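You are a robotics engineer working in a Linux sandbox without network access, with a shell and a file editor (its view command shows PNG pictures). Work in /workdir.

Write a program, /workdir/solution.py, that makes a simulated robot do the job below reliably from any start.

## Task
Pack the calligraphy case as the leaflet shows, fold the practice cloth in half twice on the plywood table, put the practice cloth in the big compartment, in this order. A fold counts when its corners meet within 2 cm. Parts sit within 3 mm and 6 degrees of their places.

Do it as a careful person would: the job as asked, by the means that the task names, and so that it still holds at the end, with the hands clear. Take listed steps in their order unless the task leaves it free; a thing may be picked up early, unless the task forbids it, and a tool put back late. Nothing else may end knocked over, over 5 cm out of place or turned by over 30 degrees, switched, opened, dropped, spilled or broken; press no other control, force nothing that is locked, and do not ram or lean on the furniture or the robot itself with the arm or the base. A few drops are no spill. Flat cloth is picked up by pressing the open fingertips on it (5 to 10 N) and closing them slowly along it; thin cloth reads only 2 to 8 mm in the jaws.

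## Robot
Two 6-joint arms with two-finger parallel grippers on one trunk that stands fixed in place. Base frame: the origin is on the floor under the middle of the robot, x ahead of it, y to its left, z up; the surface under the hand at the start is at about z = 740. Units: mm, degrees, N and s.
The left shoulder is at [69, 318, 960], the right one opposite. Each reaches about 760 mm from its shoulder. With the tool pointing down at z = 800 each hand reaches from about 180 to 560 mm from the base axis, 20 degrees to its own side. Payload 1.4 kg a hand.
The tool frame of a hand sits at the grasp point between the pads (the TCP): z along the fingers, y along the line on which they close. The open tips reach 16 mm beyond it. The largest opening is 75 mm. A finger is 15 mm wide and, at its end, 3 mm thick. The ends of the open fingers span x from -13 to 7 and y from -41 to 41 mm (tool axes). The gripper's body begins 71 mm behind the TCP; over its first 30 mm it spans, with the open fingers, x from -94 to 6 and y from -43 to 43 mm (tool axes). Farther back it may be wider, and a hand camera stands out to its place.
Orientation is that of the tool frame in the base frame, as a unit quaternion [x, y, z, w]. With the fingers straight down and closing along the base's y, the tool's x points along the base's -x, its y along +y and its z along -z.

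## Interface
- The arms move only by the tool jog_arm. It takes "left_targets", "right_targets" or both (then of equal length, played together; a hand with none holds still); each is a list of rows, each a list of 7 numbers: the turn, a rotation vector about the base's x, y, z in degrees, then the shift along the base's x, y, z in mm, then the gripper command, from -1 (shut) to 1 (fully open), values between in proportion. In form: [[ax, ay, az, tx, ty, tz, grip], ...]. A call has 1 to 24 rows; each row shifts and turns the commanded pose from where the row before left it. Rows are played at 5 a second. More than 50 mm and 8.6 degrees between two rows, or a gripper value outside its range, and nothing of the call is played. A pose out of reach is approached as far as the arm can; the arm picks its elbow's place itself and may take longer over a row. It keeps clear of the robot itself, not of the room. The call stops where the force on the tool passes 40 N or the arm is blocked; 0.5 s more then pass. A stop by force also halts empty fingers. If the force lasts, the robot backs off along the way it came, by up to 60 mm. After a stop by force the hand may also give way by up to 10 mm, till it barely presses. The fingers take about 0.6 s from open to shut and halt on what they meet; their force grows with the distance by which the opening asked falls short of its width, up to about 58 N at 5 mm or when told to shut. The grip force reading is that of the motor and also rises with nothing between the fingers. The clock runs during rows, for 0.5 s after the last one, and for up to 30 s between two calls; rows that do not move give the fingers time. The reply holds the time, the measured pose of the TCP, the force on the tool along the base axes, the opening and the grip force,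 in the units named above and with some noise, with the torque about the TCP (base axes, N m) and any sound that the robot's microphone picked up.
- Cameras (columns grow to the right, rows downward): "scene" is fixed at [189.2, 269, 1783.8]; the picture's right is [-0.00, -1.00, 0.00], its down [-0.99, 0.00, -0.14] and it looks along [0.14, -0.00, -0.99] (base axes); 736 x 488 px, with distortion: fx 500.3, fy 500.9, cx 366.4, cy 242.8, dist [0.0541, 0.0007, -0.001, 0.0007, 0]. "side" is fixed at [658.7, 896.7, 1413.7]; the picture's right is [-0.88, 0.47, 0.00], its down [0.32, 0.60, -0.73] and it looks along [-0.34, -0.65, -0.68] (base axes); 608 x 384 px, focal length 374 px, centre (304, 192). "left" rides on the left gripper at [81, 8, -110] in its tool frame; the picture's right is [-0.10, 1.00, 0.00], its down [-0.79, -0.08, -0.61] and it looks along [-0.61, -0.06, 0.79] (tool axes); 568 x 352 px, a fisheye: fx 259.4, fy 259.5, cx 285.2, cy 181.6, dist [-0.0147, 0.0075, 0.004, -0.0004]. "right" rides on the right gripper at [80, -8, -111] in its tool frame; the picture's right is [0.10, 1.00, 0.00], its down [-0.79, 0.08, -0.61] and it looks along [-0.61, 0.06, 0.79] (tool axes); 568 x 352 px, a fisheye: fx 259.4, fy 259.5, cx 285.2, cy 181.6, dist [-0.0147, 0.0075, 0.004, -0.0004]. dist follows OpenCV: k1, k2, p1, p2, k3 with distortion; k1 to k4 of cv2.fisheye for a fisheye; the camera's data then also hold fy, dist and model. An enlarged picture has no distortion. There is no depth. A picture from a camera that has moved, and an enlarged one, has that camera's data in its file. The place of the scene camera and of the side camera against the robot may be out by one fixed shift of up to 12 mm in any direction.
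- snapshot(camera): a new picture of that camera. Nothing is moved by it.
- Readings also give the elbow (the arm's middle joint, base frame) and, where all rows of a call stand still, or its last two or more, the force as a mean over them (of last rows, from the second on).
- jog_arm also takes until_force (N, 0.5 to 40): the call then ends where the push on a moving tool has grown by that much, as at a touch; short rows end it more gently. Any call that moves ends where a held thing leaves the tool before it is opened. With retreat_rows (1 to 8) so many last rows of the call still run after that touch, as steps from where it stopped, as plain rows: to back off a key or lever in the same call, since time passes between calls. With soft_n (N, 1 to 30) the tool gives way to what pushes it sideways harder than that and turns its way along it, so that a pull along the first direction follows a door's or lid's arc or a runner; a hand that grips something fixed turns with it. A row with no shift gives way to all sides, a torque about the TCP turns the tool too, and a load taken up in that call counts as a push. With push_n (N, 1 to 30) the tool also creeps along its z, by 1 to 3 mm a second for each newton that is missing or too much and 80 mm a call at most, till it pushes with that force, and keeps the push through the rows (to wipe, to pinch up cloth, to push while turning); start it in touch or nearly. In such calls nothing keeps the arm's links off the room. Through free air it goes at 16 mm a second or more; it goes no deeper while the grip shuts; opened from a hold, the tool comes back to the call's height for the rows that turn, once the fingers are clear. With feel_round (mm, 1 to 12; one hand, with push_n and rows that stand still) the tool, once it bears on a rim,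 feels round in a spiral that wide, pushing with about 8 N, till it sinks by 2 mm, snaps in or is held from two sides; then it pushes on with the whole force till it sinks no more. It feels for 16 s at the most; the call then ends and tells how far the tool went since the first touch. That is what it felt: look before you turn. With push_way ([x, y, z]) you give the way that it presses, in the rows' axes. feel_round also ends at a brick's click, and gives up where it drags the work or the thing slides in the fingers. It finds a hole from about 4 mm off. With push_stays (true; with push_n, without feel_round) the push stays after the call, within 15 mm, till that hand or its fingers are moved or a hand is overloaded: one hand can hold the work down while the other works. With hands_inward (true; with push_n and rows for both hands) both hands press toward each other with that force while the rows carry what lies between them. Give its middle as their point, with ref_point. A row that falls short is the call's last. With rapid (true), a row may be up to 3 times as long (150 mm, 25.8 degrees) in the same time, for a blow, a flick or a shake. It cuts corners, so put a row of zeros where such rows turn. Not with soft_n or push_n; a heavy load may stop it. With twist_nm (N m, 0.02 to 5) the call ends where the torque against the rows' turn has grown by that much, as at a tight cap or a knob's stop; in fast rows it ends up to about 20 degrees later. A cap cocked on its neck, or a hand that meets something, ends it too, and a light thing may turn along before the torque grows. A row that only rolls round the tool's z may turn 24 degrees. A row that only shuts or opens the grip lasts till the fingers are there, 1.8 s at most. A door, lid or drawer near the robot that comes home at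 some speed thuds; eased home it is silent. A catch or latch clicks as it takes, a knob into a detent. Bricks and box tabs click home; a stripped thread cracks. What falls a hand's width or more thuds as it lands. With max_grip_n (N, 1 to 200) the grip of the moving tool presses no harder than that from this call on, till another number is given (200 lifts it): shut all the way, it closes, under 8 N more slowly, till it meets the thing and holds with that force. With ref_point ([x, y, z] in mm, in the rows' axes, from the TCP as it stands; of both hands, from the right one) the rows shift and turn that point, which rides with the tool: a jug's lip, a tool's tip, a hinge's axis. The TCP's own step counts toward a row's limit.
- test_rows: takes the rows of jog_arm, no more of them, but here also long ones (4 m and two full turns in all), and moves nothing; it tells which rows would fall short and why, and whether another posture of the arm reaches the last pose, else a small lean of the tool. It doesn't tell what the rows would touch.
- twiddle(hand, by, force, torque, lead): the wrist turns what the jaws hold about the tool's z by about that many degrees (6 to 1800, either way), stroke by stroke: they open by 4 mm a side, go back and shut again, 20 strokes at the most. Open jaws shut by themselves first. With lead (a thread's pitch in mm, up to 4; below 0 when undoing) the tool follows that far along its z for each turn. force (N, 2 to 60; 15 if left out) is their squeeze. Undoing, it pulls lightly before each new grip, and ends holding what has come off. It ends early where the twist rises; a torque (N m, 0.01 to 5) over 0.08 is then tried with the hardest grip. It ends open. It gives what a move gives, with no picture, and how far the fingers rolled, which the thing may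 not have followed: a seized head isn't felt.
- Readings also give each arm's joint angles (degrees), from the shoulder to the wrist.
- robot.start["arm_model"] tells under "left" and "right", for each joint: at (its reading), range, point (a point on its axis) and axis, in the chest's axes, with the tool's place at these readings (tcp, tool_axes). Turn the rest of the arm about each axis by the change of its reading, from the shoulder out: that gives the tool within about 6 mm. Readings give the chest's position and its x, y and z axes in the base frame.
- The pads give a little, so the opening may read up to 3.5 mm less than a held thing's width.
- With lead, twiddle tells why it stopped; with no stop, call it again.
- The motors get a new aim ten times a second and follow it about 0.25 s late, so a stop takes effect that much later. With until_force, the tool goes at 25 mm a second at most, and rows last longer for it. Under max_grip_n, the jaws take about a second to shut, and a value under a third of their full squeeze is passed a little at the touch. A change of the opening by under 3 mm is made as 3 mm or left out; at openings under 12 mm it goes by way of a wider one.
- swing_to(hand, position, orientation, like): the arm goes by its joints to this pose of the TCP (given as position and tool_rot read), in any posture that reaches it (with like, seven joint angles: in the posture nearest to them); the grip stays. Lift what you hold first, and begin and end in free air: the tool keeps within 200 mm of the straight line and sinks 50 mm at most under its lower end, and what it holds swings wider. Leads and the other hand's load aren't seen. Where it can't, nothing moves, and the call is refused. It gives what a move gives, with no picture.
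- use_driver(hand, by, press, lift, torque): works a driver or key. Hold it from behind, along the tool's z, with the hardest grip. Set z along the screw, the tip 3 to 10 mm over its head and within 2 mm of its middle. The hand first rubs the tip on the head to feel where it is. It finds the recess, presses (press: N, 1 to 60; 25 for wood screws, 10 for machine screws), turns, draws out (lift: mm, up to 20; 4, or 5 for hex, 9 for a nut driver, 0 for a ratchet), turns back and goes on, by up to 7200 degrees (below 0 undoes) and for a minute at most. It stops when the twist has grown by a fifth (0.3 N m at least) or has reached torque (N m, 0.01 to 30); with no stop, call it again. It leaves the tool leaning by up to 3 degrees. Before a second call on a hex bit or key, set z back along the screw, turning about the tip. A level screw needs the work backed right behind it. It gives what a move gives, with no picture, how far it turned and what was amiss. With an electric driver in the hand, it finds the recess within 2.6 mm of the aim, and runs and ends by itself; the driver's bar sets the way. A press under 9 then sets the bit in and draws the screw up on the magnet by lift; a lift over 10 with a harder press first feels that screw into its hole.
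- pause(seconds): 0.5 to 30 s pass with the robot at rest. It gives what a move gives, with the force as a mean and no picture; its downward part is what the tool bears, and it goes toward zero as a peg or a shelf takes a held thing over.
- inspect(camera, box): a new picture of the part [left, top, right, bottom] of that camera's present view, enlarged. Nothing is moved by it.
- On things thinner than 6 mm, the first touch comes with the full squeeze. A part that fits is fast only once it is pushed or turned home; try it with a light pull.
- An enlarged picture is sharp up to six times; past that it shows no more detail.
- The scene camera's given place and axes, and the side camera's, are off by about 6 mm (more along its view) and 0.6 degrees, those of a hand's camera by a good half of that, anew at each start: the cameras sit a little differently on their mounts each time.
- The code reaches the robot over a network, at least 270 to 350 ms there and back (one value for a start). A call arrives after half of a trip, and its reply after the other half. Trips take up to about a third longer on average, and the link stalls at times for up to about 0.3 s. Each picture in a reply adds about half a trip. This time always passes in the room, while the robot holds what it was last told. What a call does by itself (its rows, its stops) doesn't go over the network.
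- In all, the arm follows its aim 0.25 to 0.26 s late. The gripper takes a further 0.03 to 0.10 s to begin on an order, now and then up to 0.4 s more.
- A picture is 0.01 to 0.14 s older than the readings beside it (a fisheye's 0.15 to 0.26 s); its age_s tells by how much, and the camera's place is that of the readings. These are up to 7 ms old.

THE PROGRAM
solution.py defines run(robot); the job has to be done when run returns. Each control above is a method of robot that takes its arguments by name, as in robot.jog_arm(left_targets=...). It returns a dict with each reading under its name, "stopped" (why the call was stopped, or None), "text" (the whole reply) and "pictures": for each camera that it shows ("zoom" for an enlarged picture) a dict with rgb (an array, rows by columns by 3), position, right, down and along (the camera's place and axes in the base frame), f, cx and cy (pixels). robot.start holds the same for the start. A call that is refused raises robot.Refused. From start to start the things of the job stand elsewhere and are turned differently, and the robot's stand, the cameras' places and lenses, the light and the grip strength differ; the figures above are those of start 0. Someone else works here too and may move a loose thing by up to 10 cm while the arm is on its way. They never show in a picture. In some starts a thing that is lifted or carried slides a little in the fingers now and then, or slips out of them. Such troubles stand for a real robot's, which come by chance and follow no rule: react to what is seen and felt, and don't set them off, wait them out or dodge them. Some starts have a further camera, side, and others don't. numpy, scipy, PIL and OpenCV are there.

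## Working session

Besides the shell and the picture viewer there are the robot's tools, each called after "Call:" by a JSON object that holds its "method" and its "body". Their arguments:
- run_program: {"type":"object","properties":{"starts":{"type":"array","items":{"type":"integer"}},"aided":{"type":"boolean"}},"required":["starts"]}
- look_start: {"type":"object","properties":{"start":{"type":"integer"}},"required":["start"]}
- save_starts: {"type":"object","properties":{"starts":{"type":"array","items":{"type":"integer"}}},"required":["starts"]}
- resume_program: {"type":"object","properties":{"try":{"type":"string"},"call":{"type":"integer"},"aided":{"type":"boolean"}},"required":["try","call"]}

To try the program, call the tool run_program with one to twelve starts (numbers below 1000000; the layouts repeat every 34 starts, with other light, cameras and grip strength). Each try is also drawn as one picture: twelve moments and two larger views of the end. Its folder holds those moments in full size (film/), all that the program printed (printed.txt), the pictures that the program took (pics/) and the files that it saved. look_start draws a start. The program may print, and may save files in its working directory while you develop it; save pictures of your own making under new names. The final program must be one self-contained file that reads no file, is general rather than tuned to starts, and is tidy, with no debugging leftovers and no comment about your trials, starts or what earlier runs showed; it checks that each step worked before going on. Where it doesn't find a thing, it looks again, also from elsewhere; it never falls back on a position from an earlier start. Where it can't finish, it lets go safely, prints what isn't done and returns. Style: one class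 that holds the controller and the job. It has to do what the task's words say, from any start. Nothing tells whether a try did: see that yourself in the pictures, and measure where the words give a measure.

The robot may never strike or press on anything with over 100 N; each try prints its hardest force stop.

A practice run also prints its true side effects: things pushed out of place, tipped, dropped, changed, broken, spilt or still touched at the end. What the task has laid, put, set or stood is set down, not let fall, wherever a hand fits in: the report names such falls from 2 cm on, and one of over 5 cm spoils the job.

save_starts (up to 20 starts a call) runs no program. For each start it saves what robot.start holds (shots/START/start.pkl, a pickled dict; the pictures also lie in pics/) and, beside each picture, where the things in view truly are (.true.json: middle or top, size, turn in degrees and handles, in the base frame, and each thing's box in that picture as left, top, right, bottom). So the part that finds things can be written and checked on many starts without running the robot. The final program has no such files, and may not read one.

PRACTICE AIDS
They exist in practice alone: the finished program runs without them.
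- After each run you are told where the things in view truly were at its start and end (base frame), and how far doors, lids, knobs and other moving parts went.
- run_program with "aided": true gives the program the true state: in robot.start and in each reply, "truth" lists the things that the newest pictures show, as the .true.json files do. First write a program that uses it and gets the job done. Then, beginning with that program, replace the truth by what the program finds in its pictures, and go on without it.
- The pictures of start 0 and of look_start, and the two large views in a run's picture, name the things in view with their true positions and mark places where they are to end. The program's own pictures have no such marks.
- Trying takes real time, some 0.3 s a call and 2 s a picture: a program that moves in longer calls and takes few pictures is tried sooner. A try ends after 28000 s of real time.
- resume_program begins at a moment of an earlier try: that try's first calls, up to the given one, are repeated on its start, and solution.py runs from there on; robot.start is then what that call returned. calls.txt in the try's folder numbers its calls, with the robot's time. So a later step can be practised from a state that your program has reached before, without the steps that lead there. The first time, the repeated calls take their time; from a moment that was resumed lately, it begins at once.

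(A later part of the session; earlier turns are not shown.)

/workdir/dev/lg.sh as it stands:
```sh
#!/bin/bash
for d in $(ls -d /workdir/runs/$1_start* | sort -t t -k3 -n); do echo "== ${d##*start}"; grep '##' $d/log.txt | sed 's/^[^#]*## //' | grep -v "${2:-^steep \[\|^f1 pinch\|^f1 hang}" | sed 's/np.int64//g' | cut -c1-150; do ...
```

View /workdir/view/a.png

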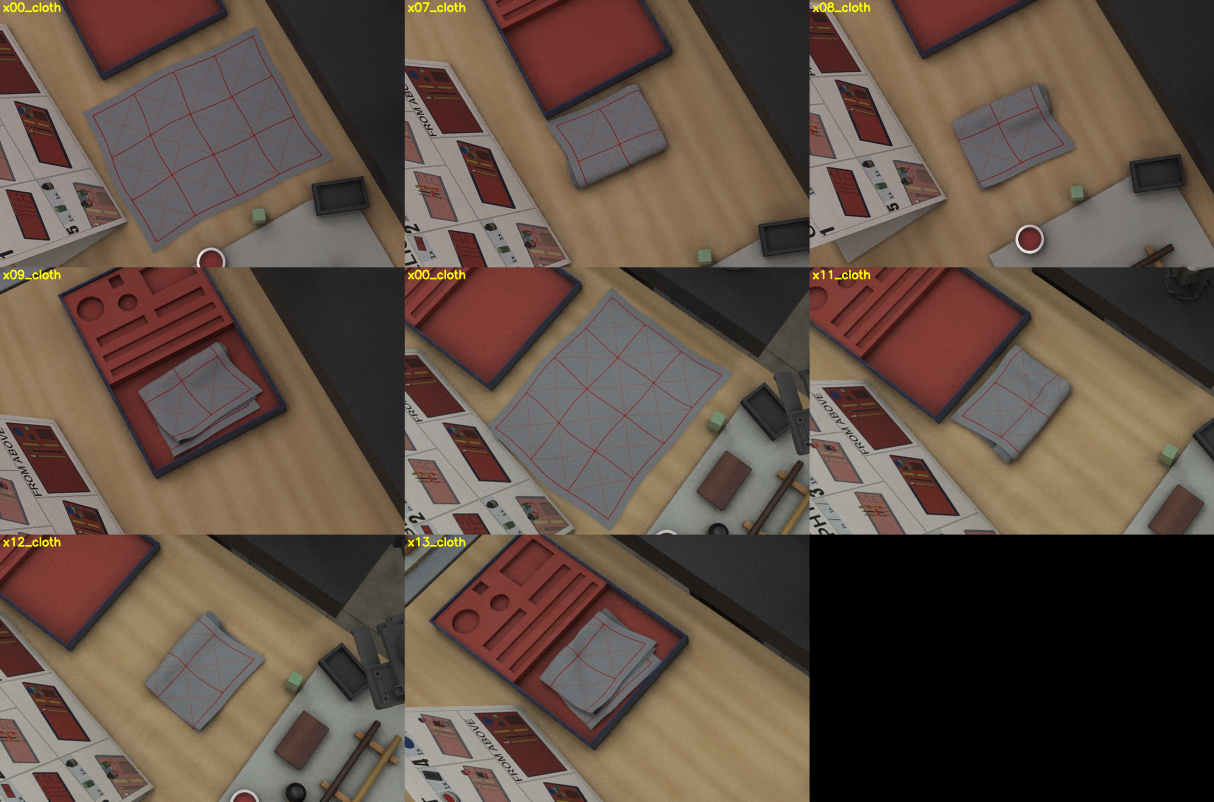

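Call:
{"method": "run_program", "body": {"starts": [17,51,31,43,77,105,41,42,85,81,130,65], "aided": true}}

```text
start 17: the program ran to its end; ended at 254 s after 119 calls; force stops 0; side effects: none; picture: runs/055_start17/film.png
truly, at the start (base frame, mm): beige writing brush middle [363.0, 478.0, 764.0], turned -90.0 degrees; brass paperweight middle [217.0, 557.0, 756.0], turned 1.0 degrees; brown writing brush middle [363.0, 438.0, 764.0], turned -90.0 degrees; brass paperweight middle [444.0, 543.0, 758.0], turned -52.0 degrees; ink stone middle [251.0, 355.0, 760.0], turned -90.0 degrees; black ink bottle middle [436.0, 393.0, 782.0], turned -90.0 degrees; stone seal middle [583.0, 363.0, 750.0], turned -168.0 degrees; seal paste pot middle [505.0, 297.0, 758.0], turned 97.0 degrees; ink stone cover middle [358.0, 355.0, 757.0], turned -90.0 degrees; paste pot cover middle [498.0, 417.0, 763.0], turned -90.0 degrees; practice cloth middle [364.0, 119.0, 741.0], its own corners [[190.0, 264.0, 741.0], [187.0, -10.0, 741.0], [530.0, -18.0, 741.0], [533.0, 255.0, 741.0]], 100% lying open; plywood table top [548.0, 105.0, 740.0], turned 90.0 degrees; big compartment top [348.0, -145.0, 744.0], turned -90.0 degrees; calligraphy parts board middle [363.0, 425.0, 750.0], turned -90.0 degrees; calligraphy case middle [348.0, -240.0, 753.0], turned -90.0 degrees; calligraphy leaflet middle [648.0, 43.0, 873.0], turned -94.0 degrees
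truly, at the end (base frame, mm): beige writing brush middle [363.0, 478.0, 764.0], turned -90.0 degrees; brass paperweight middle [217.0, 557.0, 756.0], turned 1.0 degrees; brown writing brush middle [363.0, 438.0, 764.0], turned -90.0 degrees; brass paperweight middle [444.0, 543.0, 758.0], turned -52.0 degrees; ink stone middle [251.0, 355.0, 760.0], turned -90.0 degrees; black ink bottle middle [436.0, 393.0, 782.0], turned -90.0 degrees; stone seal middle [583.0, 363.0, 750.0], turned -168.0 degrees; seal paste pot middle [505.0, 297.0, 758.0], turned 97.0 degrees; ink stone cover middle [358.0, 355.0, 757.0], turned -90.0 degrees; paste pot cover middle [498.0, 417.0, 763.0], turned -90.0 degrees; practice cloth middle [345.0, -143.0, 749.0], its own corners [[252.0, -85.0, 746.0], [273.0, -68.0, 745.0], [272.0, -68.0, 747.0], [271.0, -76.0, 748.0]], 28% lying open; plywood table top [548.0, 105.0, 740.0], turned 90.0 degrees; big compartment top [348.0, -145.0, 744.0], turned -90.0 degrees; blue letter tile middle [388.0, -589.0, 780.0], turned -90.0 degrees; letter rail middle [321.0, -652.0, 759.0], turned -90.0 degrees; orange letter tile middle [388.0, -631.0, 780.0], turned -90.0 degrees

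start 51: the program ran to its end; ended at 257 s after 119 calls; force stops 0; side effects: none; picture: runs/055_start51/film.png
truly, at the start (base frame, mm): beige writing brush middle [363.0, 478.0, 764.0], turned -90.0 degrees; brass paperweight middle [217.0, 557.0, 756.0], turned 1.0 degrees; brown writing brush middle [363.0, 438.0, 764.0], turned -90.0 degrees; brass paperweight middle [444.0, 543.0, 758.0], turned -52.0 degrees; ink stone middle [251.0, 355.0, 760.0], turned -90.0 degrees; black ink bottle middle [436.0, 393.0, 782.0], turned -90.0 degrees; stone seal middle [583.0, 363.0, 750.0], turned -168.0 degrees; seal paste pot middle [505.0, 297.0, 758.0], turned 97.0 degrees; ink stone cover middle [358.0, 355.0, 757.0], turned -90.0 degrees; paste pot cover middle [498.0, 417.0, 763.0], turned -90.0 degrees; practice cloth middle [364.0, 119.0, 741.0], its own corners [[190.0, 264.0, 741.0], [187.0, -10.0, 741.0], [530.0, -18.0, 741.0], [533.0, 255.0, 741.0]], 100% lying open; plywood table top [548.0, 105.0, 740.0], turned 90.0 degrees; big compartment top [348.0, -145.0, 744.0], turned -90.0 degrees; calligraphy parts board middle [363.0, 425.0, 750.0], turned -90.0 degrees; calligraphy case middle [348.0, -240.0, 753.0], turned -90.0 degrees; calligraphy leaflet middle [648.0, 43.0, 873.0], turned -94.0 degrees
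truly, at the end (base frame, mm): beige writing brush middle [363.0, 478.0, 764.0], turned -90.0 degrees; brass paperweight middle [217.0, 557.0, 756.0], turned 1.0 degrees; brown writing brush middle [363.0, 438.0, 764.0], turned -90.0 degrees; brass paperweight middle [444.0, 543.0, 758.0], turned -52.0 degrees; ink stone middle [251.0, 355.0, 760.0], turned -90.0 degrees; black ink bottle middle [436.0, 393.0, 782.0], turned -90.0 degrees; stone seal middle [583.0, 363.0, 750.0], turned -168.0 degrees; seal paste pot middle [505.0, 297.0, 758.0], turned 97.0 degrees; ink stone cover middle [358.0, 355.0, 757.0], turned -90.0 degrees; paste pot cover middle [498.0, 417.0, 763.0], turned -90.0 degrees; practice cloth middle [345.0, -145.0, 749.0], its own corners [[253.0, -87.0, 748.0], [273.0, -72.0, 745.0], [271.0, -71.0, 747.0], [269.0, -80.0, 748.0]], 28% lying open; plywood table top [548.0, 105.0, 740.0], turned 90.0 degrees; big compartment top [348.0, -145.0, 744.0], turned -90.0 degrees; blue letter tile middle [388.0, -589.0, 780.0], turned -90.0 degrees; letter rail middle [321.0, -652.0, 759.0], turned -90.0 degrees; orange letter tile middle [388.0, -631.0, 780.0], turned -90.0 degrees

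start 31: the program ran to its end; ended at 249 s after 122 calls; force stops 0; side effects: none; picture: runs/055_start31/film.png
truly, at the start (base frame, mm): beige writing brush middle [463.0, 578.0, 764.0], turned -90.0 degrees; brass paperweight middle [453.0, 642.0, 758.0], turned 39.0 degrees; brown writing brush middle [463.0, 538.0, 764.0], turned -90.0 degrees; brass paperweight middle [345.0, 668.0, 749.0], turned 84.0 degrees; ink stone middle [289.0, 487.0, 758.0], turned 0.0 degrees; black ink bottle middle [551.0, 694.0, 756.0], turned -2.0 degrees; stone seal middle [495.0, 407.0, 777.0], turned 136.0 degrees; seal paste pot middle [633.0, 602.0, 759.0], turned -9.0 degrees; ink stone cover middle [618.0, 428.0, 757.0], turned 1.0 degrees; paste pot cover middle [598.0, 517.0, 763.0], turned -90.0 degrees; practice cloth middle [464.0, 219.0, 741.0], its own corners [[290.0, 363.0, 741.0], [288.0, 91.0, 741.0], [630.0, 83.0, 741.0], [630.0, 354.0, 749.0]], 100% lying open; plywood table top [648.0, 205.0, 740.0], turned 90.0 degrees; big compartment top [448.0, -45.0, 744.0], turned -90.0 degrees; calligraphy case middle [448.0, -140.0, 753.0], turned -90.0 degrees; calligraphy parts board middle [463.0, 525.0, 750.0], turned -90.0 degrees
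truly, at the end (base frame, mm): beige writing brush middle [463.0, 578.0, 764.0], turned -90.0 degrees; brass paperweight middle [453.0, 642.0, 758.0], turned 39.0 degrees; brown writing brush middle [463.0, 538.0, 764.0], turned -90.0 degrees; brass paperweight middle [345.0, 668.0, 749.0], turned 84.0 degrees; ink stone middle [289.0, 487.0, 758.0], turned 0.0 degrees; black ink bottle middle [551.0, 694.0, 756.0], turned -2.0 degrees; stone seal middle [495.0, 407.0, 777.0], turned 136.0 degrees; seal paste pot middle [633.0, 602.0, 759.0], turned -9.0 degrees; ink stone cover middle [618.0, 428.0, 757.0], turned 1.0 degrees; paste pot cover middle [598.0, 517.0, 763.0], turned -90.0 degrees; practice cloth middle [448.0, -40.0, 749.0], its own corners [[363.0, 23.0, 749.0], [377.0, 37.0, 745.0], [375.0, 40.0, 747.0], [379.0, 28.0, 748.0]], 28% lying open; plywood table top [648.0, 205.0, 740.0], turned 90.0 degrees; big compartment top [448.0, -45.0, 744.0], turned -90.0 degrees; letter rail middle [421.0, -552.0, 759.0], turned -90.0 degrees; orange letter tile middle [488.0, -531.0, 780.0], turned -90.0 degrees; blue letter tile middle [488.0, -489.0, 780.0], turned -90.0 degrees

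start 43: the program ran to its end; ended at 251 s after 120 calls; force stops 0; side effects: none; picture: runs/055_start43/film.png
truly, at the start (base frame, mm): beige writing brush middle [363.0, 428.0, 764.0], turned -90.0 degrees; brass paperweight middle [225.0, 402.0, 758.0], turned -7.0 degrees; brown writing brush middle [363.0, 388.0, 764.0], turned -90.0 degrees; brass paperweight middle [457.0, 497.0, 758.0], turned -165.0 degrees; ink stone middle [220.0, 279.0, 760.0], turned 148.0 degrees; black ink bottle middle [436.0, 343.0, 782.0], turned -90.0 degrees; stone seal middle [519.0, 240.0, 768.0], turned -171.0 degrees; seal paste pot middle [539.0, 435.0, 757.0], turned -144.0 degrees; ink stone cover middle [358.0, 305.0, 757.0], turned -90.0 degrees; paste pot cover middle [339.0, 525.0, 754.0], turned 172.0 degrees; practice cloth middle [364.0, 70.0, 741.0], its own corners [[190.0, 214.0, 741.0], [187.0, -60.0, 741.0], [530.0, -68.0, 741.0], [533.0, 205.0, 741.0]], 100% lying open; plywood table top [548.0, 55.0, 740.0], turned 90.0 degrees; big compartment top [348.0, -195.0, 744.0], turned -90.0 degrees; calligraphy parts board middle [363.0, 375.0, 750.0], turned -90.0 degrees; calligraphy case middle [348.0, -290.0, 753.0], turned -90.0 degrees; calligraphy leaflet middle [658.0, 52.0, 873.0], turned -88.0 degrees
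truly, at the end (base frame, mm): beige writing brush middle [363.0, 428.0, 764.0], turned -90.0 degrees; brass paperweight middle [225.0, 402.0, 758.0], turned -7.0 degrees; brown writing brush middle [363.0, 388.0, 764.0], turned -90.0 degrees; brass paperweight middle [457.0, 497.0, 758.0], turned -165.0 degrees; ink stone middle [220.0, 279.0, 760.0], turned 148.0 degrees; black ink bottle middle [436.0, 343.0, 782.0], turned -90.0 degrees; stone seal middle [519.0, 240.0, 768.0], turned -171.0 degrees; seal paste pot middle [539.0, 435.0, 757.0], turned -144.0 degrees; ink stone cover middle [358.0, 305.0, 757.0], turned -90.0 degrees; paste pot cover middle [339.0, 525.0, 754.0], turned 172.0 degrees; practice cloth middle [350.0, -191.0, 749.0], its own corners [[257.0, -136.0, 748.0], [277.0, -116.0, 745.0], [277.0, -112.0, 747.0], [273.0, -131.0, 748.0]], 28% lying open; plywood table top [548.0, 55.0, 740.0], turned 90.0 degrees; big compartment top [348.0, -195.0, 744.0], turned -90.0 degrees; blue letter tile middle [388.0, -639.0, 780.0], turned -90.0 degrees; orange letter tile middle [388.0, -681.0, 780.0], turned -90.0 degrees; letter rail middle [321.0, -702.0, 759.0], turned -90.0 degrees
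The corners of the cloth do not meet in the compartment.

start 77: the program ran to its end; ended at 264 s after 125 calls; force stops 0; side effects: none; picture: runs/055_start77/film.png
truly, at the start (base frame, mm): beige writing brush middle [363.0, 428.0, 764.0], turned -90.0 degrees; brass paperweight middle [225.0, 402.0, 758.0], turned -7.0 degrees; brown writing brush middle [363.0, 388.0, 764.0], turned -90.0 degrees; brass paperweight middle [457.0, 497.0, 758.0], turned -165.0 degrees; ink stone middle [220.0, 279.0, 760.0], turned 148.0 degrees; black ink bottle middle [436.0, 343.0, 782.0], turned -90.0 degrees; stone seal middle [519.0, 240.0, 768.0], turned -171.0 degrees; seal paste pot middle [539.0, 435.0, 757.0], turned -144.0 degrees; ink stone cover middle [358.0, 305.0, 757.0], turned -90.0 degrees; paste pot cover middle [339.0, 525.0, 754.0], turned 172.0 degrees; practice cloth middle [364.0, 69.0, 741.0], its own corners [[190.0, 214.0, 741.0], [187.0, -60.0, 741.0], [530.0, -68.0, 741.0], [533.0, 205.0, 741.0]], 100% lying open; plywood table top [548.0, 55.0, 740.0], turned 90.0 degrees; big compartment top [348.0, -195.0, 744.0], turned -90.0 degrees; calligraphy parts board middle [363.0, 375.0, 750.0], turned -90.0 degrees; calligraphy leaflet middle [658.0, 52.0, 873.0], turned -88.0 degrees; calligraphy case middle [348.0, -290.0, 753.0], turned -90.0 degrees
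truly, at the end (base frame, mm): beige writing brush middle [363.0, 428.0, 764.0], turned -90.0 degrees; brass paperweight middle [225.0, 402.0, 758.0], turned -7.0 degrees; brown writing brush middle [363.0, 388.0, 764.0], turned -90.0 degrees; brass paperweight middle [457.0, 497.0, 758.0], turned -165.0 degrees; ink stone middle [220.0, 279.0, 760.0], turned 148.0 degrees; black ink bottle middle [436.0, 343.0, 782.0], turned -90.0 degrees; stone seal middle [519.0, 240.0, 768.0], turned -171.0 degrees; seal paste pot middle [539.0, 435.0, 757.0], turned -144.0 degrees; ink stone cover middle [358.0, 305.0, 757.0], turned -90.0 degrees; paste pot cover middle [339.0, 525.0, 754.0], turned 172.0 degrees; practice cloth middle [352.0, -194.0, 749.0], its own corners [[265.0, -135.0, 749.0], [288.0, -112.0, 745.0], [288.0, -110.0, 747.0], [278.0, -128.0, 748.0]], 29% lying open; plywood table top [548.0, 55.0, 740.0], turned 90.0 degrees; big compartment top [348.0, -195.0, 744.0], turned -90.0 degrees; blue letter tile middle [388.0, -639.0, 780.0], turned -90.0 degrees; letter rail middle [321.0, -702.0, 759.0], turned -90.0 degrees; orange letter tile middle [388.0, -681.0, 780.0], turned -90.0 degrees
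FAILED RuntimeError('the cloth lies over the wall of the compartment')

start 105: the program ran to its end; ended at 261 s after 118 calls; force stops 0; side effects: none; picture: runs/055_start105/film.png
truly, at the start (base frame, mm): beige writing brush middle [413.0, 528.0, 764.0], turned -90.0 degrees; brass paperweight middle [498.0, 610.0, 749.0], turned -85.0 degrees; brown writing brush middle [413.0, 488.0, 764.0], turned -90.0 degrees; brass paperweight middle [529.0, 567.0, 758.0], turned -81.0 degrees; ink stone middle [238.0, 375.0, 758.0], turned -5.0 degrees; black ink bottle middle [486.0, 443.0, 782.0], turned -90.0 degrees; stone seal middle [558.0, 520.0, 777.0], turned 13.0 degrees; seal paste pot middle [512.0, 383.0, 760.0], turned 121.0 degrees; ink stone cover middle [408.0, 405.0, 757.0], turned -90.0 degrees; paste pot cover middle [548.0, 467.0, 763.0], turned -90.0 degrees; practice cloth middle [414.0, 169.0, 741.0], its own corners [[240.0, 314.0, 741.0], [237.0, 40.0, 741.0], [580.0, 32.0, 741.0], [583.0, 305.0, 741.0]], 100% lying open; plywood table top [598.0, 155.0, 740.0], turned 90.0 degrees; big compartment top [398.0, -95.0, 744.0], turned -90.0 degrees; calligraphy parts board middle [413.0, 475.0, 750.0], turned -90.0 degrees; calligraphy case middle [398.0, -190.0, 753.0], turned -90.0 degrees
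truly, at the end (base frame, mm): beige writing brush middle [413.0, 528.0, 764.0], turned -90.0 degrees; brass paperweight middle [498.0, 610.0, 749.0], turned -85.0 degrees; brown writing brush middle [413.0, 488.0, 764.0], turned -90.0 degrees; brass paperweight middle [529.0, 567.0, 758.0], turned -81.0 degrees; ink stone middle [238.0, 375.0, 758.0], turned -5.0 degrees; black ink bottle middle [486.0, 443.0, 782.0], turned -90.0 degrees; stone seal middle [558.0, 520.0, 777.0], turned 13.0 degrees; seal paste pot middle [512.0, 383.0, 760.0], turned 121.0 degrees; ink stone cover middle [408.0, 405.0, 757.0], turned -90.0 degrees; paste pot cover middle [548.0, 467.0, 763.0], turned -90.0 degrees; practice cloth middle [394.0, -93.0, 749.0], its own corners [[296.0, -44.0, 747.0], [318.0, -24.0, 745.0], [316.0, -21.0, 747.0], [314.0, -35.0, 748.0]], 28% lying open; plywood table top [598.0, 155.0, 740.0], turned 90.0 degrees; big compartment top [398.0, -95.0, 744.0], turned -90.0 degrees; letter rail middle [371.0, -602.0, 759.0], turned -90.0 degrees; blue letter tile middle [438.0, -539.0, 780.0], turned -90.0 degrees; orange letter tile middle [438.0, -581.0, 780.0], turned -90.0 degrees

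start 41: the program ran to its end; ended at 260 s after 121 calls; force stops 0; side effects: none; picture: runs/055_start41/film.png
truly, at the start (base frame, mm): beige writing brush middle [363.0, 628.0, 764.0], turned -90.0 degrees; brass paperweight middle [305.0, 709.0, 755.0], turned -52.0 degrees; brown writing brush middle [363.0, 588.0, 764.0], turned -90.0 degrees; brass paperweight middle [456.0, 691.0, 758.0], turned 75.0 degrees; ink stone middle [218.0, 499.0, 760.0], turned -15.0 degrees; black ink bottle middle [436.0, 543.0, 782.0], turned -90.0 degrees; stone seal middle [288.0, 439.0, 768.0], turned -169.0 degrees; seal paste pot middle [496.0, 491.0, 760.0], turned -90.0 degrees; ink stone cover middle [358.0, 505.0, 757.0], turned -90.0 degrees; paste pot cover middle [498.0, 567.0, 763.0], turned -90.0 degrees; practice cloth middle [365.0, 269.0, 741.0], its own corners [[190.0, 412.0, 741.0], [190.0, 139.0, 741.0], [531.0, 132.0, 744.0], [533.0, 405.0, 741.0]], 100% lying open; plywood table top [548.0, 255.0, 740.0], turned 90.0 degrees; big compartment top [348.0, 5.0, 744.0], turned -90.0 degrees; calligraphy case middle [348.0, -90.0, 753.0], turned -90.0 degrees; calligraphy parts board middle [363.0, 575.0, 750.0], turned -90.0 degrees; calligraphy leaflet middle [622.0, 135.0, 873.0], turned -100.0 degrees
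truly, at the end (base frame, mm): beige writing brush middle [363.0, 628.0, 764.0], turned -90.0 degrees; brass paperweight middle [305.0, 709.0, 755.0], turned -52.0 degrees; brown writing brush middle [363.0, 588.0, 764.0], turned -90.0 degrees; brass paperweight middle [456.0, 691.0, 758.0], turned 75.0 degrees; ink stone middle [218.0, 499.0, 760.0], turned -15.0 degrees; black ink bottle middle [436.0, 543.0, 782.0], turned -90.0 degrees; stone seal middle [288.0, 439.0, 768.0], turned -169.0 degrees; seal paste pot middle [496.0, 491.0, 760.0], turned -90.0 degrees; ink stone cover middle [358.0, 505.0, 757.0], turned -90.0 degrees; paste pot cover middle [498.0, 567.0, 763.0], turned -90.0 degrees; practice cloth middle [354.0, 11.0, 749.0], its own corners [[261.0, 64.0, 745.0], [291.0, 92.0, 751.0], [291.0, 92.0, 760.0], [285.0, 81.0, 751.0]], 29% lying open; plywood table top [548.0, 255.0, 740.0], turned 90.0 degrees; big compartment top [348.0, 5.0, 744.0], turned -90.0 degrees; letter rail middle [321.0, -502.0, 759.0], turned -90.0 degrees; red letter tile middle [388.0, -523.0, 780.0], turned -90.0 degrees; orange letter tile middle [388.0, -481.0, 780.0], turned -90.0 degrees
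The corners of the cloth do not meet in the compartment.

start 42: the program ran to its end; ended at 274 s after 134 calls; force stops 0; side effects: none; picture: runs/055_start42/film.png
truly, at the start (base frame, mm): beige writing brush middle [416.0, 511.0, 764.0], turned -91.0 degrees; brass paperweight middle [309.0, 628.0, 749.0], turned -150.0 degrees; brown writing brush middle [415.0, 471.0, 764.0], turned -91.0 degrees; brass paperweight middle [468.0, 607.0, 748.0], turned 84.0 degrees; ink stone middle [241.0, 368.0, 758.0], turned 178.0 degrees; black ink bottle middle [488.0, 426.0, 782.0], turned -90.0 degrees; stone seal middle [301.0, 382.0, 777.0], turned 105.0 degrees; seal paste pot middle [561.0, 360.0, 760.0], turned -113.0 degrees; ink stone cover middle [410.0, 388.0, 757.0], turned -90.0 degrees; paste pot cover middle [257.0, 462.0, 763.0], turned -46.0 degrees; practice cloth middle [414.0, 169.0, 741.0], its own corners [[240.0, 314.0, 741.0], [237.0, 40.0, 741.0], [580.0, 32.0, 741.0], [583.0, 305.0, 741.0]], 100% lying open; plywood table top [598.0, 155.0, 740.0], turned 90.0 degrees; big compartment top [398.0, -95.0, 744.0], turned -90.0 degrees; calligraphy parts board middle [415.0, 458.0, 750.0], turned -90.0 degrees; calligraphy case middle [398.0, -190.0, 753.0], turned -90.0 degrees
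truly, at the end (base frame, mm): beige writing brush middle [416.0, 511.0, 764.0], turned -91.0 degrees; brass paperweight middle [309.0, 628.0, 749.0], turned -150.0 degrees; brown writing brush middle [415.0, 471.0, 764.0], turned -91.0 degrees; brass paperweight middle [468.0, 607.0, 748.0], turned 84.0 degrees; ink stone middle [241.0, 368.0, 758.0], turned 178.0 degrees; black ink bottle middle [488.0, 426.0, 782.0], turned -91.0 degrees; stone seal middle [297.0, 386.0, 777.0], turned 103.0 degrees; seal paste pot middle [561.0, 360.0, 760.0], turned -114.0 degrees; ink stone cover middle [410.0, 389.0, 757.0], turned -91.0 degrees; paste pot cover middle [257.0, 462.0, 763.0], turned -46.0 degrees; practice cloth middle [397.0, -89.0, 749.0], its own corners [[303.0, -27.0, 747.0], [323.0, -22.0, 745.0], [323.0, -21.0, 747.0], [316.0, -26.0, 747.0]], 28% lying open; plywood table top [598.0, 155.0, 740.0], turned 90.0 degrees; big compartment top [398.0, -95.0, 744.0], turned -90.0 degrees; letter rail middle [371.0, -602.0, 759.0], turned -90.0 degrees; blue letter tile middle [438.0, -539.0, 780.0], turned -90.0 degrees; orange letter tile middle [438.0, -581.0, 780.0], turned -90.0 degrees

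start 85: the program ran to its end; ended at 254 s after 120 calls; force stops 0; side effects: none; picture: runs/055_start85/film.png
truly, at the start (base frame, mm): beige writing brush middle [363.0, 478.0, 764.0], turned -90.0 degrees; brass paperweight middle [217.0, 557.0, 756.0], turned 1.0 degrees; brown writing brush middle [363.0, 438.0, 764.0], turned -90.0 degrees; brass paperweight middle [444.0, 543.0, 758.0], turned -52.0 degrees; ink stone middle [251.0, 355.0, 760.0], turned -90.0 degrees; black ink bottle middle [436.0, 393.0, 782.0], turned -90.0 degrees; stone seal middle [583.0, 363.0, 750.0], turned -168.0 degrees; seal paste pot middle [505.0, 297.0, 758.0], turned 97.0 degrees; ink stone cover middle [358.0, 355.0, 757.0], turned -90.0 degrees; paste pot cover middle [498.0, 417.0, 763.0], turned -90.0 degrees; practice cloth middle [364.0, 119.0, 741.0], its own corners [[190.0, 264.0, 741.0], [187.0, -10.0, 741.0], [530.0, -18.0, 741.0], [533.0, 255.0, 741.0]], 100% lying open; plywood table top [548.0, 105.0, 740.0], turned 90.0 degrees; big compartment top [348.0, -145.0, 744.0], turned -90.0 degrees; calligraphy parts board middle [363.0, 425.0, 750.0], turned -90.0 degrees; calligraphy case middle [348.0, -240.0, 753.0], turned -90.0 degrees; calligraphy leaflet middle [648.0, 43.0, 873.0], turned -94.0 degrees
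truly, at the end (base frame, mm): beige writing brush middle [363.0, 478.0, 764.0], turned -90.0 degrees; brass paperweight middle [217.0, 557.0, 756.0], turned 1.0 degrees; brown writing brush middle [363.0, 438.0, 764.0], turned -90.0 degrees; brass paperweight middle [444.0, 543.0, 758.0], turned -52.0 degrees; ink stone middle [251.0, 355.0, 760.0], turned -90.0 degrees; black ink bottle middle [436.0, 393.0, 782.0], turned -90.0 degrees; stone seal middle [583.0, 363.0, 750.0], turned -168.0 degrees; seal paste pot middle [505.0, 297.0, 758.0], turned 97.0 degrees; ink stone cover middle [358.0, 355.0, 757.0], turned -90.0 degrees; paste pot cover middle [498.0, 417.0, 763.0], turned -90.0 degrees; practice cloth middle [345.0, -142.0, 749.0], its own corners [[250.0, -87.0, 746.0], [272.0, -73.0, 745.0], [271.0, -72.0, 747.0], [271.0, -71.0, 748.0]], 27% lying open; plywood table top [548.0, 105.0, 740.0], turned 90.0 degrees; big compartment top [348.0, -145.0, 744.0], turned -90.0 degrees; blue letter tile middle [388.0, -589.0, 780.0], turned -90.0 degrees; letter rail middle [321.0, -652.0, 759.0], turned -90.0 degrees; orange letter tile middle [388.0, -631.0, 780.0], turned -90.0 degrees

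start 81: the program ran to its end; ended at 268 s after 121 calls; force stops 0; side effects: none; picture: runs/055_start81/film.png
truly, at the start (base frame, mm): beige writing brush middle [411.0, 567.0, 764.0], turned -91.0 degrees; brass paperweight middle [252.0, 634.0, 758.0], turned -110.0 degrees; brown writing brush middle [411.0, 527.0, 764.0], turned -91.0 degrees; brass paperweight middle [453.0, 649.0, 756.0], turned -2.0 degrees; ink stone middle [297.0, 446.0, 760.0], turned -91.0 degrees; black ink bottle middle [522.0, 686.0, 756.0], turned 1.0 degrees; stone seal middle [288.0, 383.0, 768.0], turned 176.0 degrees; seal paste pot middle [564.0, 438.0, 760.0], turned -158.0 degrees; ink stone cover middle [404.0, 445.0, 757.0], turned -91.0 degrees; paste pot cover middle [545.0, 504.0, 763.0], turned -91.0 degrees; practice cloth middle [414.0, 219.0, 741.0], its own corners [[240.0, 364.0, 741.0], [237.0, 90.0, 741.0], [580.0, 82.0, 741.0], [583.0, 355.0, 741.0]], 100% lying open; plywood table top [598.0, 205.0, 740.0], turned 90.0 degrees; big compartment top [398.0, -45.0, 744.0], turned -90.0 degrees; calligraphy case middle [398.0, -140.0, 753.0], turned -90.0 degrees; calligraphy parts board middle [410.0, 515.0, 750.0], turned -91.0 degrees
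truly, at the end (base frame, mm): beige writing brush middle [411.0, 567.0, 764.0], turned -91.0 degrees; brass paperweight middle [252.0, 634.0, 758.0], turned -110.0 degrees; brown writing brush middle [411.0, 527.0, 764.0], turned -91.0 degrees; brass paperweight middle [453.0, 649.0, 756.0], turned -2.0 degrees; ink stone middle [297.0, 446.0, 760.0], turned -91.0 degrees; black ink bottle middle [522.0, 686.0, 756.0], turned 1.0 degrees; stone seal middle [288.0, 383.0, 768.0], turned 176.0 degrees; seal paste pot middle [564.0, 438.0, 760.0], turned -158.0 degrees; ink stone cover middle [404.0, 445.0, 757.0], turned -91.0 degrees; paste pot cover middle [545.0, 504.0, 763.0], turned -91.0 degrees; practice cloth middle [391.0, -43.0, 749.0], its own corners [[298.0, 9.0, 746.0], [315.0, 26.0, 745.0], [314.0, 26.0, 747.0], [317.0, 25.0, 748.0]], 27% lying open; plywood table top [598.0, 205.0, 740.0], turned 90.0 degrees; big compartment top [398.0, -45.0, 744.0], turned -90.0 degrees; letter rail middle [371.0, -552.0, 759.0], turned -90.0 degrees; orange letter tile middle [438.0, -531.0, 780.0], turned -90.0 degrees; blue letter tile middle [438.0, -489.0, 780.0], turned -90.0 degrees

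start 130: the program ran to its end; ended at 255 s after 123 calls; force stops 0; side effects: none; picture: runs/055_start130/film.png
truly, at the start (base frame, mm): beige writing brush middle [363.0, 478.0, 764.0], turned -90.0 degrees; brass paperweight middle [225.0, 569.0, 754.0], turned 58.0 degrees; brown writing brush middle [363.0, 438.0, 764.0], turned -90.0 degrees; brass paperweight middle [401.0, 564.0, 755.0], turned -30.0 degrees; ink stone middle [218.0, 324.0, 760.0], turned -111.0 degrees; black ink bottle middle [332.0, 604.0, 756.0], turned 176.0 degrees; stone seal middle [352.0, 288.0, 768.0], turned 156.0 degrees; seal paste pot middle [455.0, 315.0, 760.0], turned 109.0 degrees; ink stone cover middle [535.0, 493.0, 756.0], turned -102.0 degrees; paste pot cover middle [498.0, 417.0, 763.0], turned -90.0 degrees; practice cloth middle [364.0, 119.0, 741.0], its own corners [[190.0, 264.0, 741.0], [187.0, -10.0, 741.0], [530.0, -18.0, 741.0], [533.0, 255.0, 741.0]], 100% lying open; plywood table top [548.0, 105.0, 740.0], turned 90.0 degrees; big compartment top [348.0, -145.0, 744.0], turned -90.0 degrees; calligraphy parts board middle [363.0, 425.0, 750.0], turned -90.0 degrees; calligraphy case middle [348.0, -240.0, 753.0], turned -90.0 degrees; calligraphy leaflet middle [658.0, -14.0, 873.0], turned -86.0 degrees
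truly, at the end (base frame, mm): beige writing brush middle [363.0, 478.0, 764.0], turned -90.0 degrees; brass paperweight middle [225.0, 569.0, 754.0], turned 58.0 degrees; brown writing brush middle [363.0, 438.0, 764.0], turned -90.0 degrees; brass paperweight middle [401.0, 564.0, 755.0], turned -30.0 degrees; ink stone middle [218.0, 324.0, 760.0], turned -111.0 degrees; black ink bottle middle [332.0, 604.0, 756.0], turned 176.0 degrees; stone seal middle [352.0, 288.0, 768.0], turned 156.0 degrees; seal paste pot middle [455.0, 315.0, 760.0], turned 109.0 degrees; ink stone cover middle [535.0, 493.0, 756.0], turned -102.0 degrees; paste pot cover middle [498.0, 417.0, 763.0], turned -90.0 degrees; practice cloth middle [348.0, -144.0, 749.0], its own corners [[261.0, -81.0, 747.0], [276.0, -69.0, 745.0], [276.0, -69.0, 747.0], [283.0, -70.0, 748.0]], 28% lying open; plywood table top [548.0, 105.0, 740.0], turned 90.0 degrees; big compartment top [348.0, -145.0, 744.0], turned -90.0 degrees; blue letter tile middle [388.0, -589.0, 780.0], turned -90.0 degrees; letter rail middle [321.0, -652.0, 759.0], turned -90.0 degrees; orange letter tile middle [388.0, -631.0, 780.0], turned -90.0 degrees

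start 65: the program ran to its end; ended at 356 s after 178 calls; force stops 0; side effects: none; picture: runs/055_start65/film.png
truly, at the start (base frame, mm): beige writing brush middle [463.0, 578.0, 764.0], turned -90.0 degrees; brass paperweight middle [453.0, 642.0, 758.0], turned 39.0 degrees; brown writing brush middle [463.0, 538.0, 764.0], turned -90.0 degrees; brass paperweight middle [345.0, 668.0, 749.0], turned 84.0 degrees; ink stone middle [289.0, 487.0, 758.0], turned 0.0 degrees; black ink bottle middle [551.0, 694.0, 756.0], turned -2.0 degrees; stone seal middle [495.0, 407.0, 777.0], turned 136.0 degrees; seal paste pot middle [633.0, 602.0, 759.0], turned -9.0 degrees; ink stone cover middle [618.0, 428.0, 757.0], turned 1.0 degrees; paste pot cover middle [598.0, 517.0, 763.0], turned -90.0 degrees; practice cloth middle [464.0, 219.0, 741.0], its own corners [[290.0, 363.0, 741.0], [288.0, 91.0, 741.0], [630.0, 83.0, 741.0], [630.0, 354.0, 749.0]], 100% lying open; plywood table top [648.0, 205.0, 740.0], turned 90.0 degrees; big compartment top [448.0, -45.0, 744.0], turned -90.0 degrees; calligraphy case middle [448.0, -140.0, 753.0], turned -90.0 degrees; calligraphy parts board middle [463.0, 525.0, 750.0], turned -90.0 degrees
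truly, at the end (base frame, mm): beige writing brush middle [463.0, 578.0, 764.0], turned -90.0 degrees; brass paperweight middle [453.0, 642.0, 758.0], turned 39.0 degrees; brown writing brush middle [463.0, 538.0, 764.0], turned -90.0 degrees; brass paperweight middle [345.0, 668.0, 749.0], turned 84.0 degrees; ink stone middle [289.0, 487.0, 758.0], turned 0.0 degrees; black ink bottle middle [551.0, 694.0, 756.0], turned -2.0 degrees; stone seal middle [500.0, 375.0, 750.0], turned 81.0 degrees; seal paste pot middle [633.0, 602.0, 759.0], turned -9.0 degrees; ink stone cover middle [618.0, 428.0, 757.0], turned 1.0 degrees; paste pot cover middle [598.0, 517.0, 763.0], turned -90.0 degrees; practice cloth middle [446.0, -38.0, 749.0], its own corners [[353.0, 18.0, 745.0], [371.0, 31.0, 745.0], [370.0, 31.0, 747.0], [373.0, 34.0, 748.0]], 28% lying open; plywood table top [648.0, 205.0, 740.0], turned 90.0 degrees; big compartment top [448.0, -45.0, 744.0], turned -90.0 degrees; letter rail middle [421.0, -552.0, 759.0], turned -90.0 degrees; orange letter tile middle [488.0, -531.0, 780.0], turned -90.0 degrees; blue letter tile middle [488.0, -489.0, 780.0], turned -90.0 degrees
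```

```bash
cd /workdir; dev/lg.sh 055 'xxxx' | sed 's/C \[3[0-9][0-9],2[0-9][0-9]\].*//; s/^C \[[0-9,]*\] \[[-0-9,]*\]/C/' | paste -sd' ' | sed 's/== /\n/g' | tr -s ' ' | cut -c1-420
```

```text
17 P 2 x-1.5g22 x2.0g21 True f1 [5,2] [-1,2] C -5 [[11,-8],[-3,-10],[-4,-7]]s16 C 0 [[12,-6],[-2,-10],[-4,-8]]s17 o [[12,-6],[-2,-10],[-4,-8]]s17 sc True 12.0 [[12,-3],[-1,-10],[-3,-8]]s17 C -4 [[19,9],[-1,-8],[-2,-8]]s27 
31 P 2 x-1.5g22 x1.0g22 True f1 [6,4] [-3,3] C -3 [[12,-2],[7,1],[5,4]]s12 C -2 [[11,-2],[6,0],[4,3]]s11 o [[11,-1],[6,1],[4,4]]s11 sc True 10.2 [[14,4],[6,-4],[4,-2]]s15 C -5 [[16,5],[4,-12],[2,-9]]s21 
41 P 2 x-1.5g23 x1.0g20 True f1 [-2,6] [0,5] C 0 [[6,-8],[-3,-10],[-2,-4]]s11 C -2 [[6,-7],[-3,-10],[-2,-4]]s10 o [[6,-7],[-3,-10],[-2,-4]]s10 sc True 8.7 [[11,2],[-3,-15],[-3,-9]]s22 C -2 [[24,17],[-6,-11],[-6,-11]]s44 
42 P 4 x-1.5g22 x0.5g21 True f1 [6,2] [0,2] C -4 [[12,-8],[-9,-8],[-9,-5]]s22 C -3 [[12,-6],[-9,-8],[-9,-6]]s21 o [[12,-6],[-9,-8],[-9,-6]]s21 sc True 3.5 [[11,-4],[-9,-8],[-9,-5]]s20 C -2 [[13,1],[-7,-5],[-7,-4]]s21 
43 P 2 x-1.5g23 x0.5g21 True f1 [7,2] [-1,3] C -3 [[8,-7],[-3,-7],[-3,-4]]s12 C -4 [[10,-3],[-4,-6],[-4,-4]]s15 o [[10,-3],[-4,-6],[-4,-4]]s15 sc True 9.7 [[12,2],[-3,-10],[-3,-8]]s19 C -2 [[16,5],[-4,-19],[-4,-15]]s31 
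51 P 2 x-1.5g22 x1.5g21 True f1 [3,2] [-2,2] C -3 [[10,-4],[-3,-3],[-5,-1]]s16 C -2 [[11,-3],[-3,-3],[-4,-1]]s16 o [[11,-3],[-3,-4],[-4,-1]]s16 sc True 11.2 [[12,3],[-2,-4],[-4,-1]]s17 C -2 [[16,7],[-2,-9],[-4,-8]]s25 
65 P 1 x-12.5g10 x3.5g21 False smooth P 4 x-1.5g23 x2.0g22 True f1 [5,-3] [-2,-1] C -2 [[12,-2],[3,7],[1,7]]s15 C 0 [[12,-1],[2,7],[0,7]]s15 o [[12,-1],[2,7],[0,7]]s15 sc True 7.2 [[13,6],[3,7],[1,6]]s14 C -4 [[20,16],[3,3],[2,3]]s26 
77 P 3 x1.0g23 x2.5g21 True f1 [3,4] [1,4] C -3 [[11,-2],[-3,-4],[-2,0]]s14 C -2 [[11,-1],[-3,-4],[-2,0]]s14 o [[11,-1],[-3,-4],[-2,0]]s14 sc True 4.0 [[11,5],[-3,-11],[-3,-7]]s21 C 0 
81 P 2 x-1.0g22 x2.5g21 True f1 [5,2] [0,2] C -4 [[9,-7],[1,1],[1,3]]s13 C 0 [[10,-5],[1,1],[1,3]]s13 o [[10,-5],[1,1],[1,3]]s13 sc True 10.4 [[10,-1],[3,1],[2,3]]s10 C 0 [[19,16],[3,-1],[2,-1]]s25 
85 P 2 x-2.0g23 x1.0g22 True f1 [6,3] [-1,2] C -3 [[10,-5],[-1,3],[-3,5]]s17 C -2 [[11,-5],[-1,2],[-2,4]]s17 o [[11,-5],[-1,2],[-2,4]]s17 sc True 6.1 [[15,7],[0,2],[-2,5]]s18 C 0 [[21,16],[0,1],[-1,2]]s26 
105 P 2 x-2.0g23 x1.5g21 True f1 [4,2] [-2,3] C -5 [[10,-4],[-4,-5],[-5,-2]]s16 C 0 [[10,-2],[-3,-4],[-4,-2]]s15 o [[10,-2],[-3,-4],[-4,-2]]s15 sc True 10.1 [[11,2],[-2,-7],[-4,-5]]s17 C 1 [[18,9],[-2,-14],[-4,-11]]s30 
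130 P 2 x-1.0g22 x0.5g23 True f1 [6,2] [-1,2] C -2 [[12,-1],[2,2],[1,4]]s12 C -8 [[16,3],[3,2],[2,4]]s16 o [[16,3],[3,2],[2,4]]s16 sc True 11.4 [[16,3],[4,1],[3,3]]s16 C -4 [[22,11],[7,-1],[7,-1]]s25
```

```bash
cd /workdir; ls src dev | head -250; wc -l src/*
```

```text
dev:
38_cloth_052.py
70_cloth_052.py
V.pkl
V2.pkl
__pycache__
ba.py
build.py
cam.py
cl.py
colours.pkl
crop.py
data.py
ed.py
exp.py
fitcase.py
fr.py
full_.py
g.py
kin.py
l.py
lab.py
lab10.py
lab11.py
lab12.py
lab13.py
lab14.py
lab15.py
lab16.py
lab17.py
lab18.py
lab19.py
lab20.py
lab21.py
lab22.py
lab23.py
lab24.py
lab25.py
lab26.py
lab27.py
lab28.py
lab29.py
lab3.py
lab30.py
lab31.py
lab4.py
lab5.py
lab6.py
lab7.py
lab8.py
lab9.py
lg.sh
m.py
main.py
main049.py
main050.py
main052.py
mont.py
moved.py
o.txt
o1.txt
o2.txt
queue.txt
rig.py
rp.py
s7.py
sol_full.py
sol_pack.py
t1.py
t10.py
t100.py
t101.py
t102.py
t11.py
t12.py
t120.py
t121.py
t122.py
t123.py
t124.py
t125.py
t13.py
t14.py
t15.py
t16.py
t17.py
t18.py
t19.py
t2.py
t20.py
t21.py
t22.py
t23.py
t24.py
t25.py
t26.py
t27.py
t28.py
t29.py
t3.py
t30.py
t31.py
t32.py
t33.py
t34.py
t35.py
t36.py
t4.py
t40.py
t41.py
t42.py
t43.py
t44.py
t45.py
t46.py
t47.py
t48.py
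t49.py
t5.py
t50.py
t51.py
t52.py
t53.py
t6.py
t60.py
t61.py
t7.py
t70.py
t71.py
t72.py
t73.py
t74.py
t75.py
t76.py
t77.py
t78.py
t79.py
t8.py
t80.py
t81.py
t82.py
t83.py
t84.py
t85.py
t86.py
t87.py
t88.py
t89.py
t9.py
t90.py
t91.py
t92.py
trace_.py
truth.py
vis.py
why.py
world.py
zm.py

src:
10_geometry.py
20_vision.py
30_things.py
35_ground.py
37_search.py
38_cloth_model.py
40_control.py
50_find.py
60_parts.py
70_cloth.py
90_run.py
   190 src/10_geometry.py
   293 src/20_vision.py
   197 src/30_things.py
    60 src/35_ground.py
   336 src/37_search.py
   189 src/38_cloth_model.py
   381 src/40_control.py
    78 src/50_find.py
   408 src/60_parts.py
   332 src/70_cloth.py
    34 src/90_run.py
  2498 total
```

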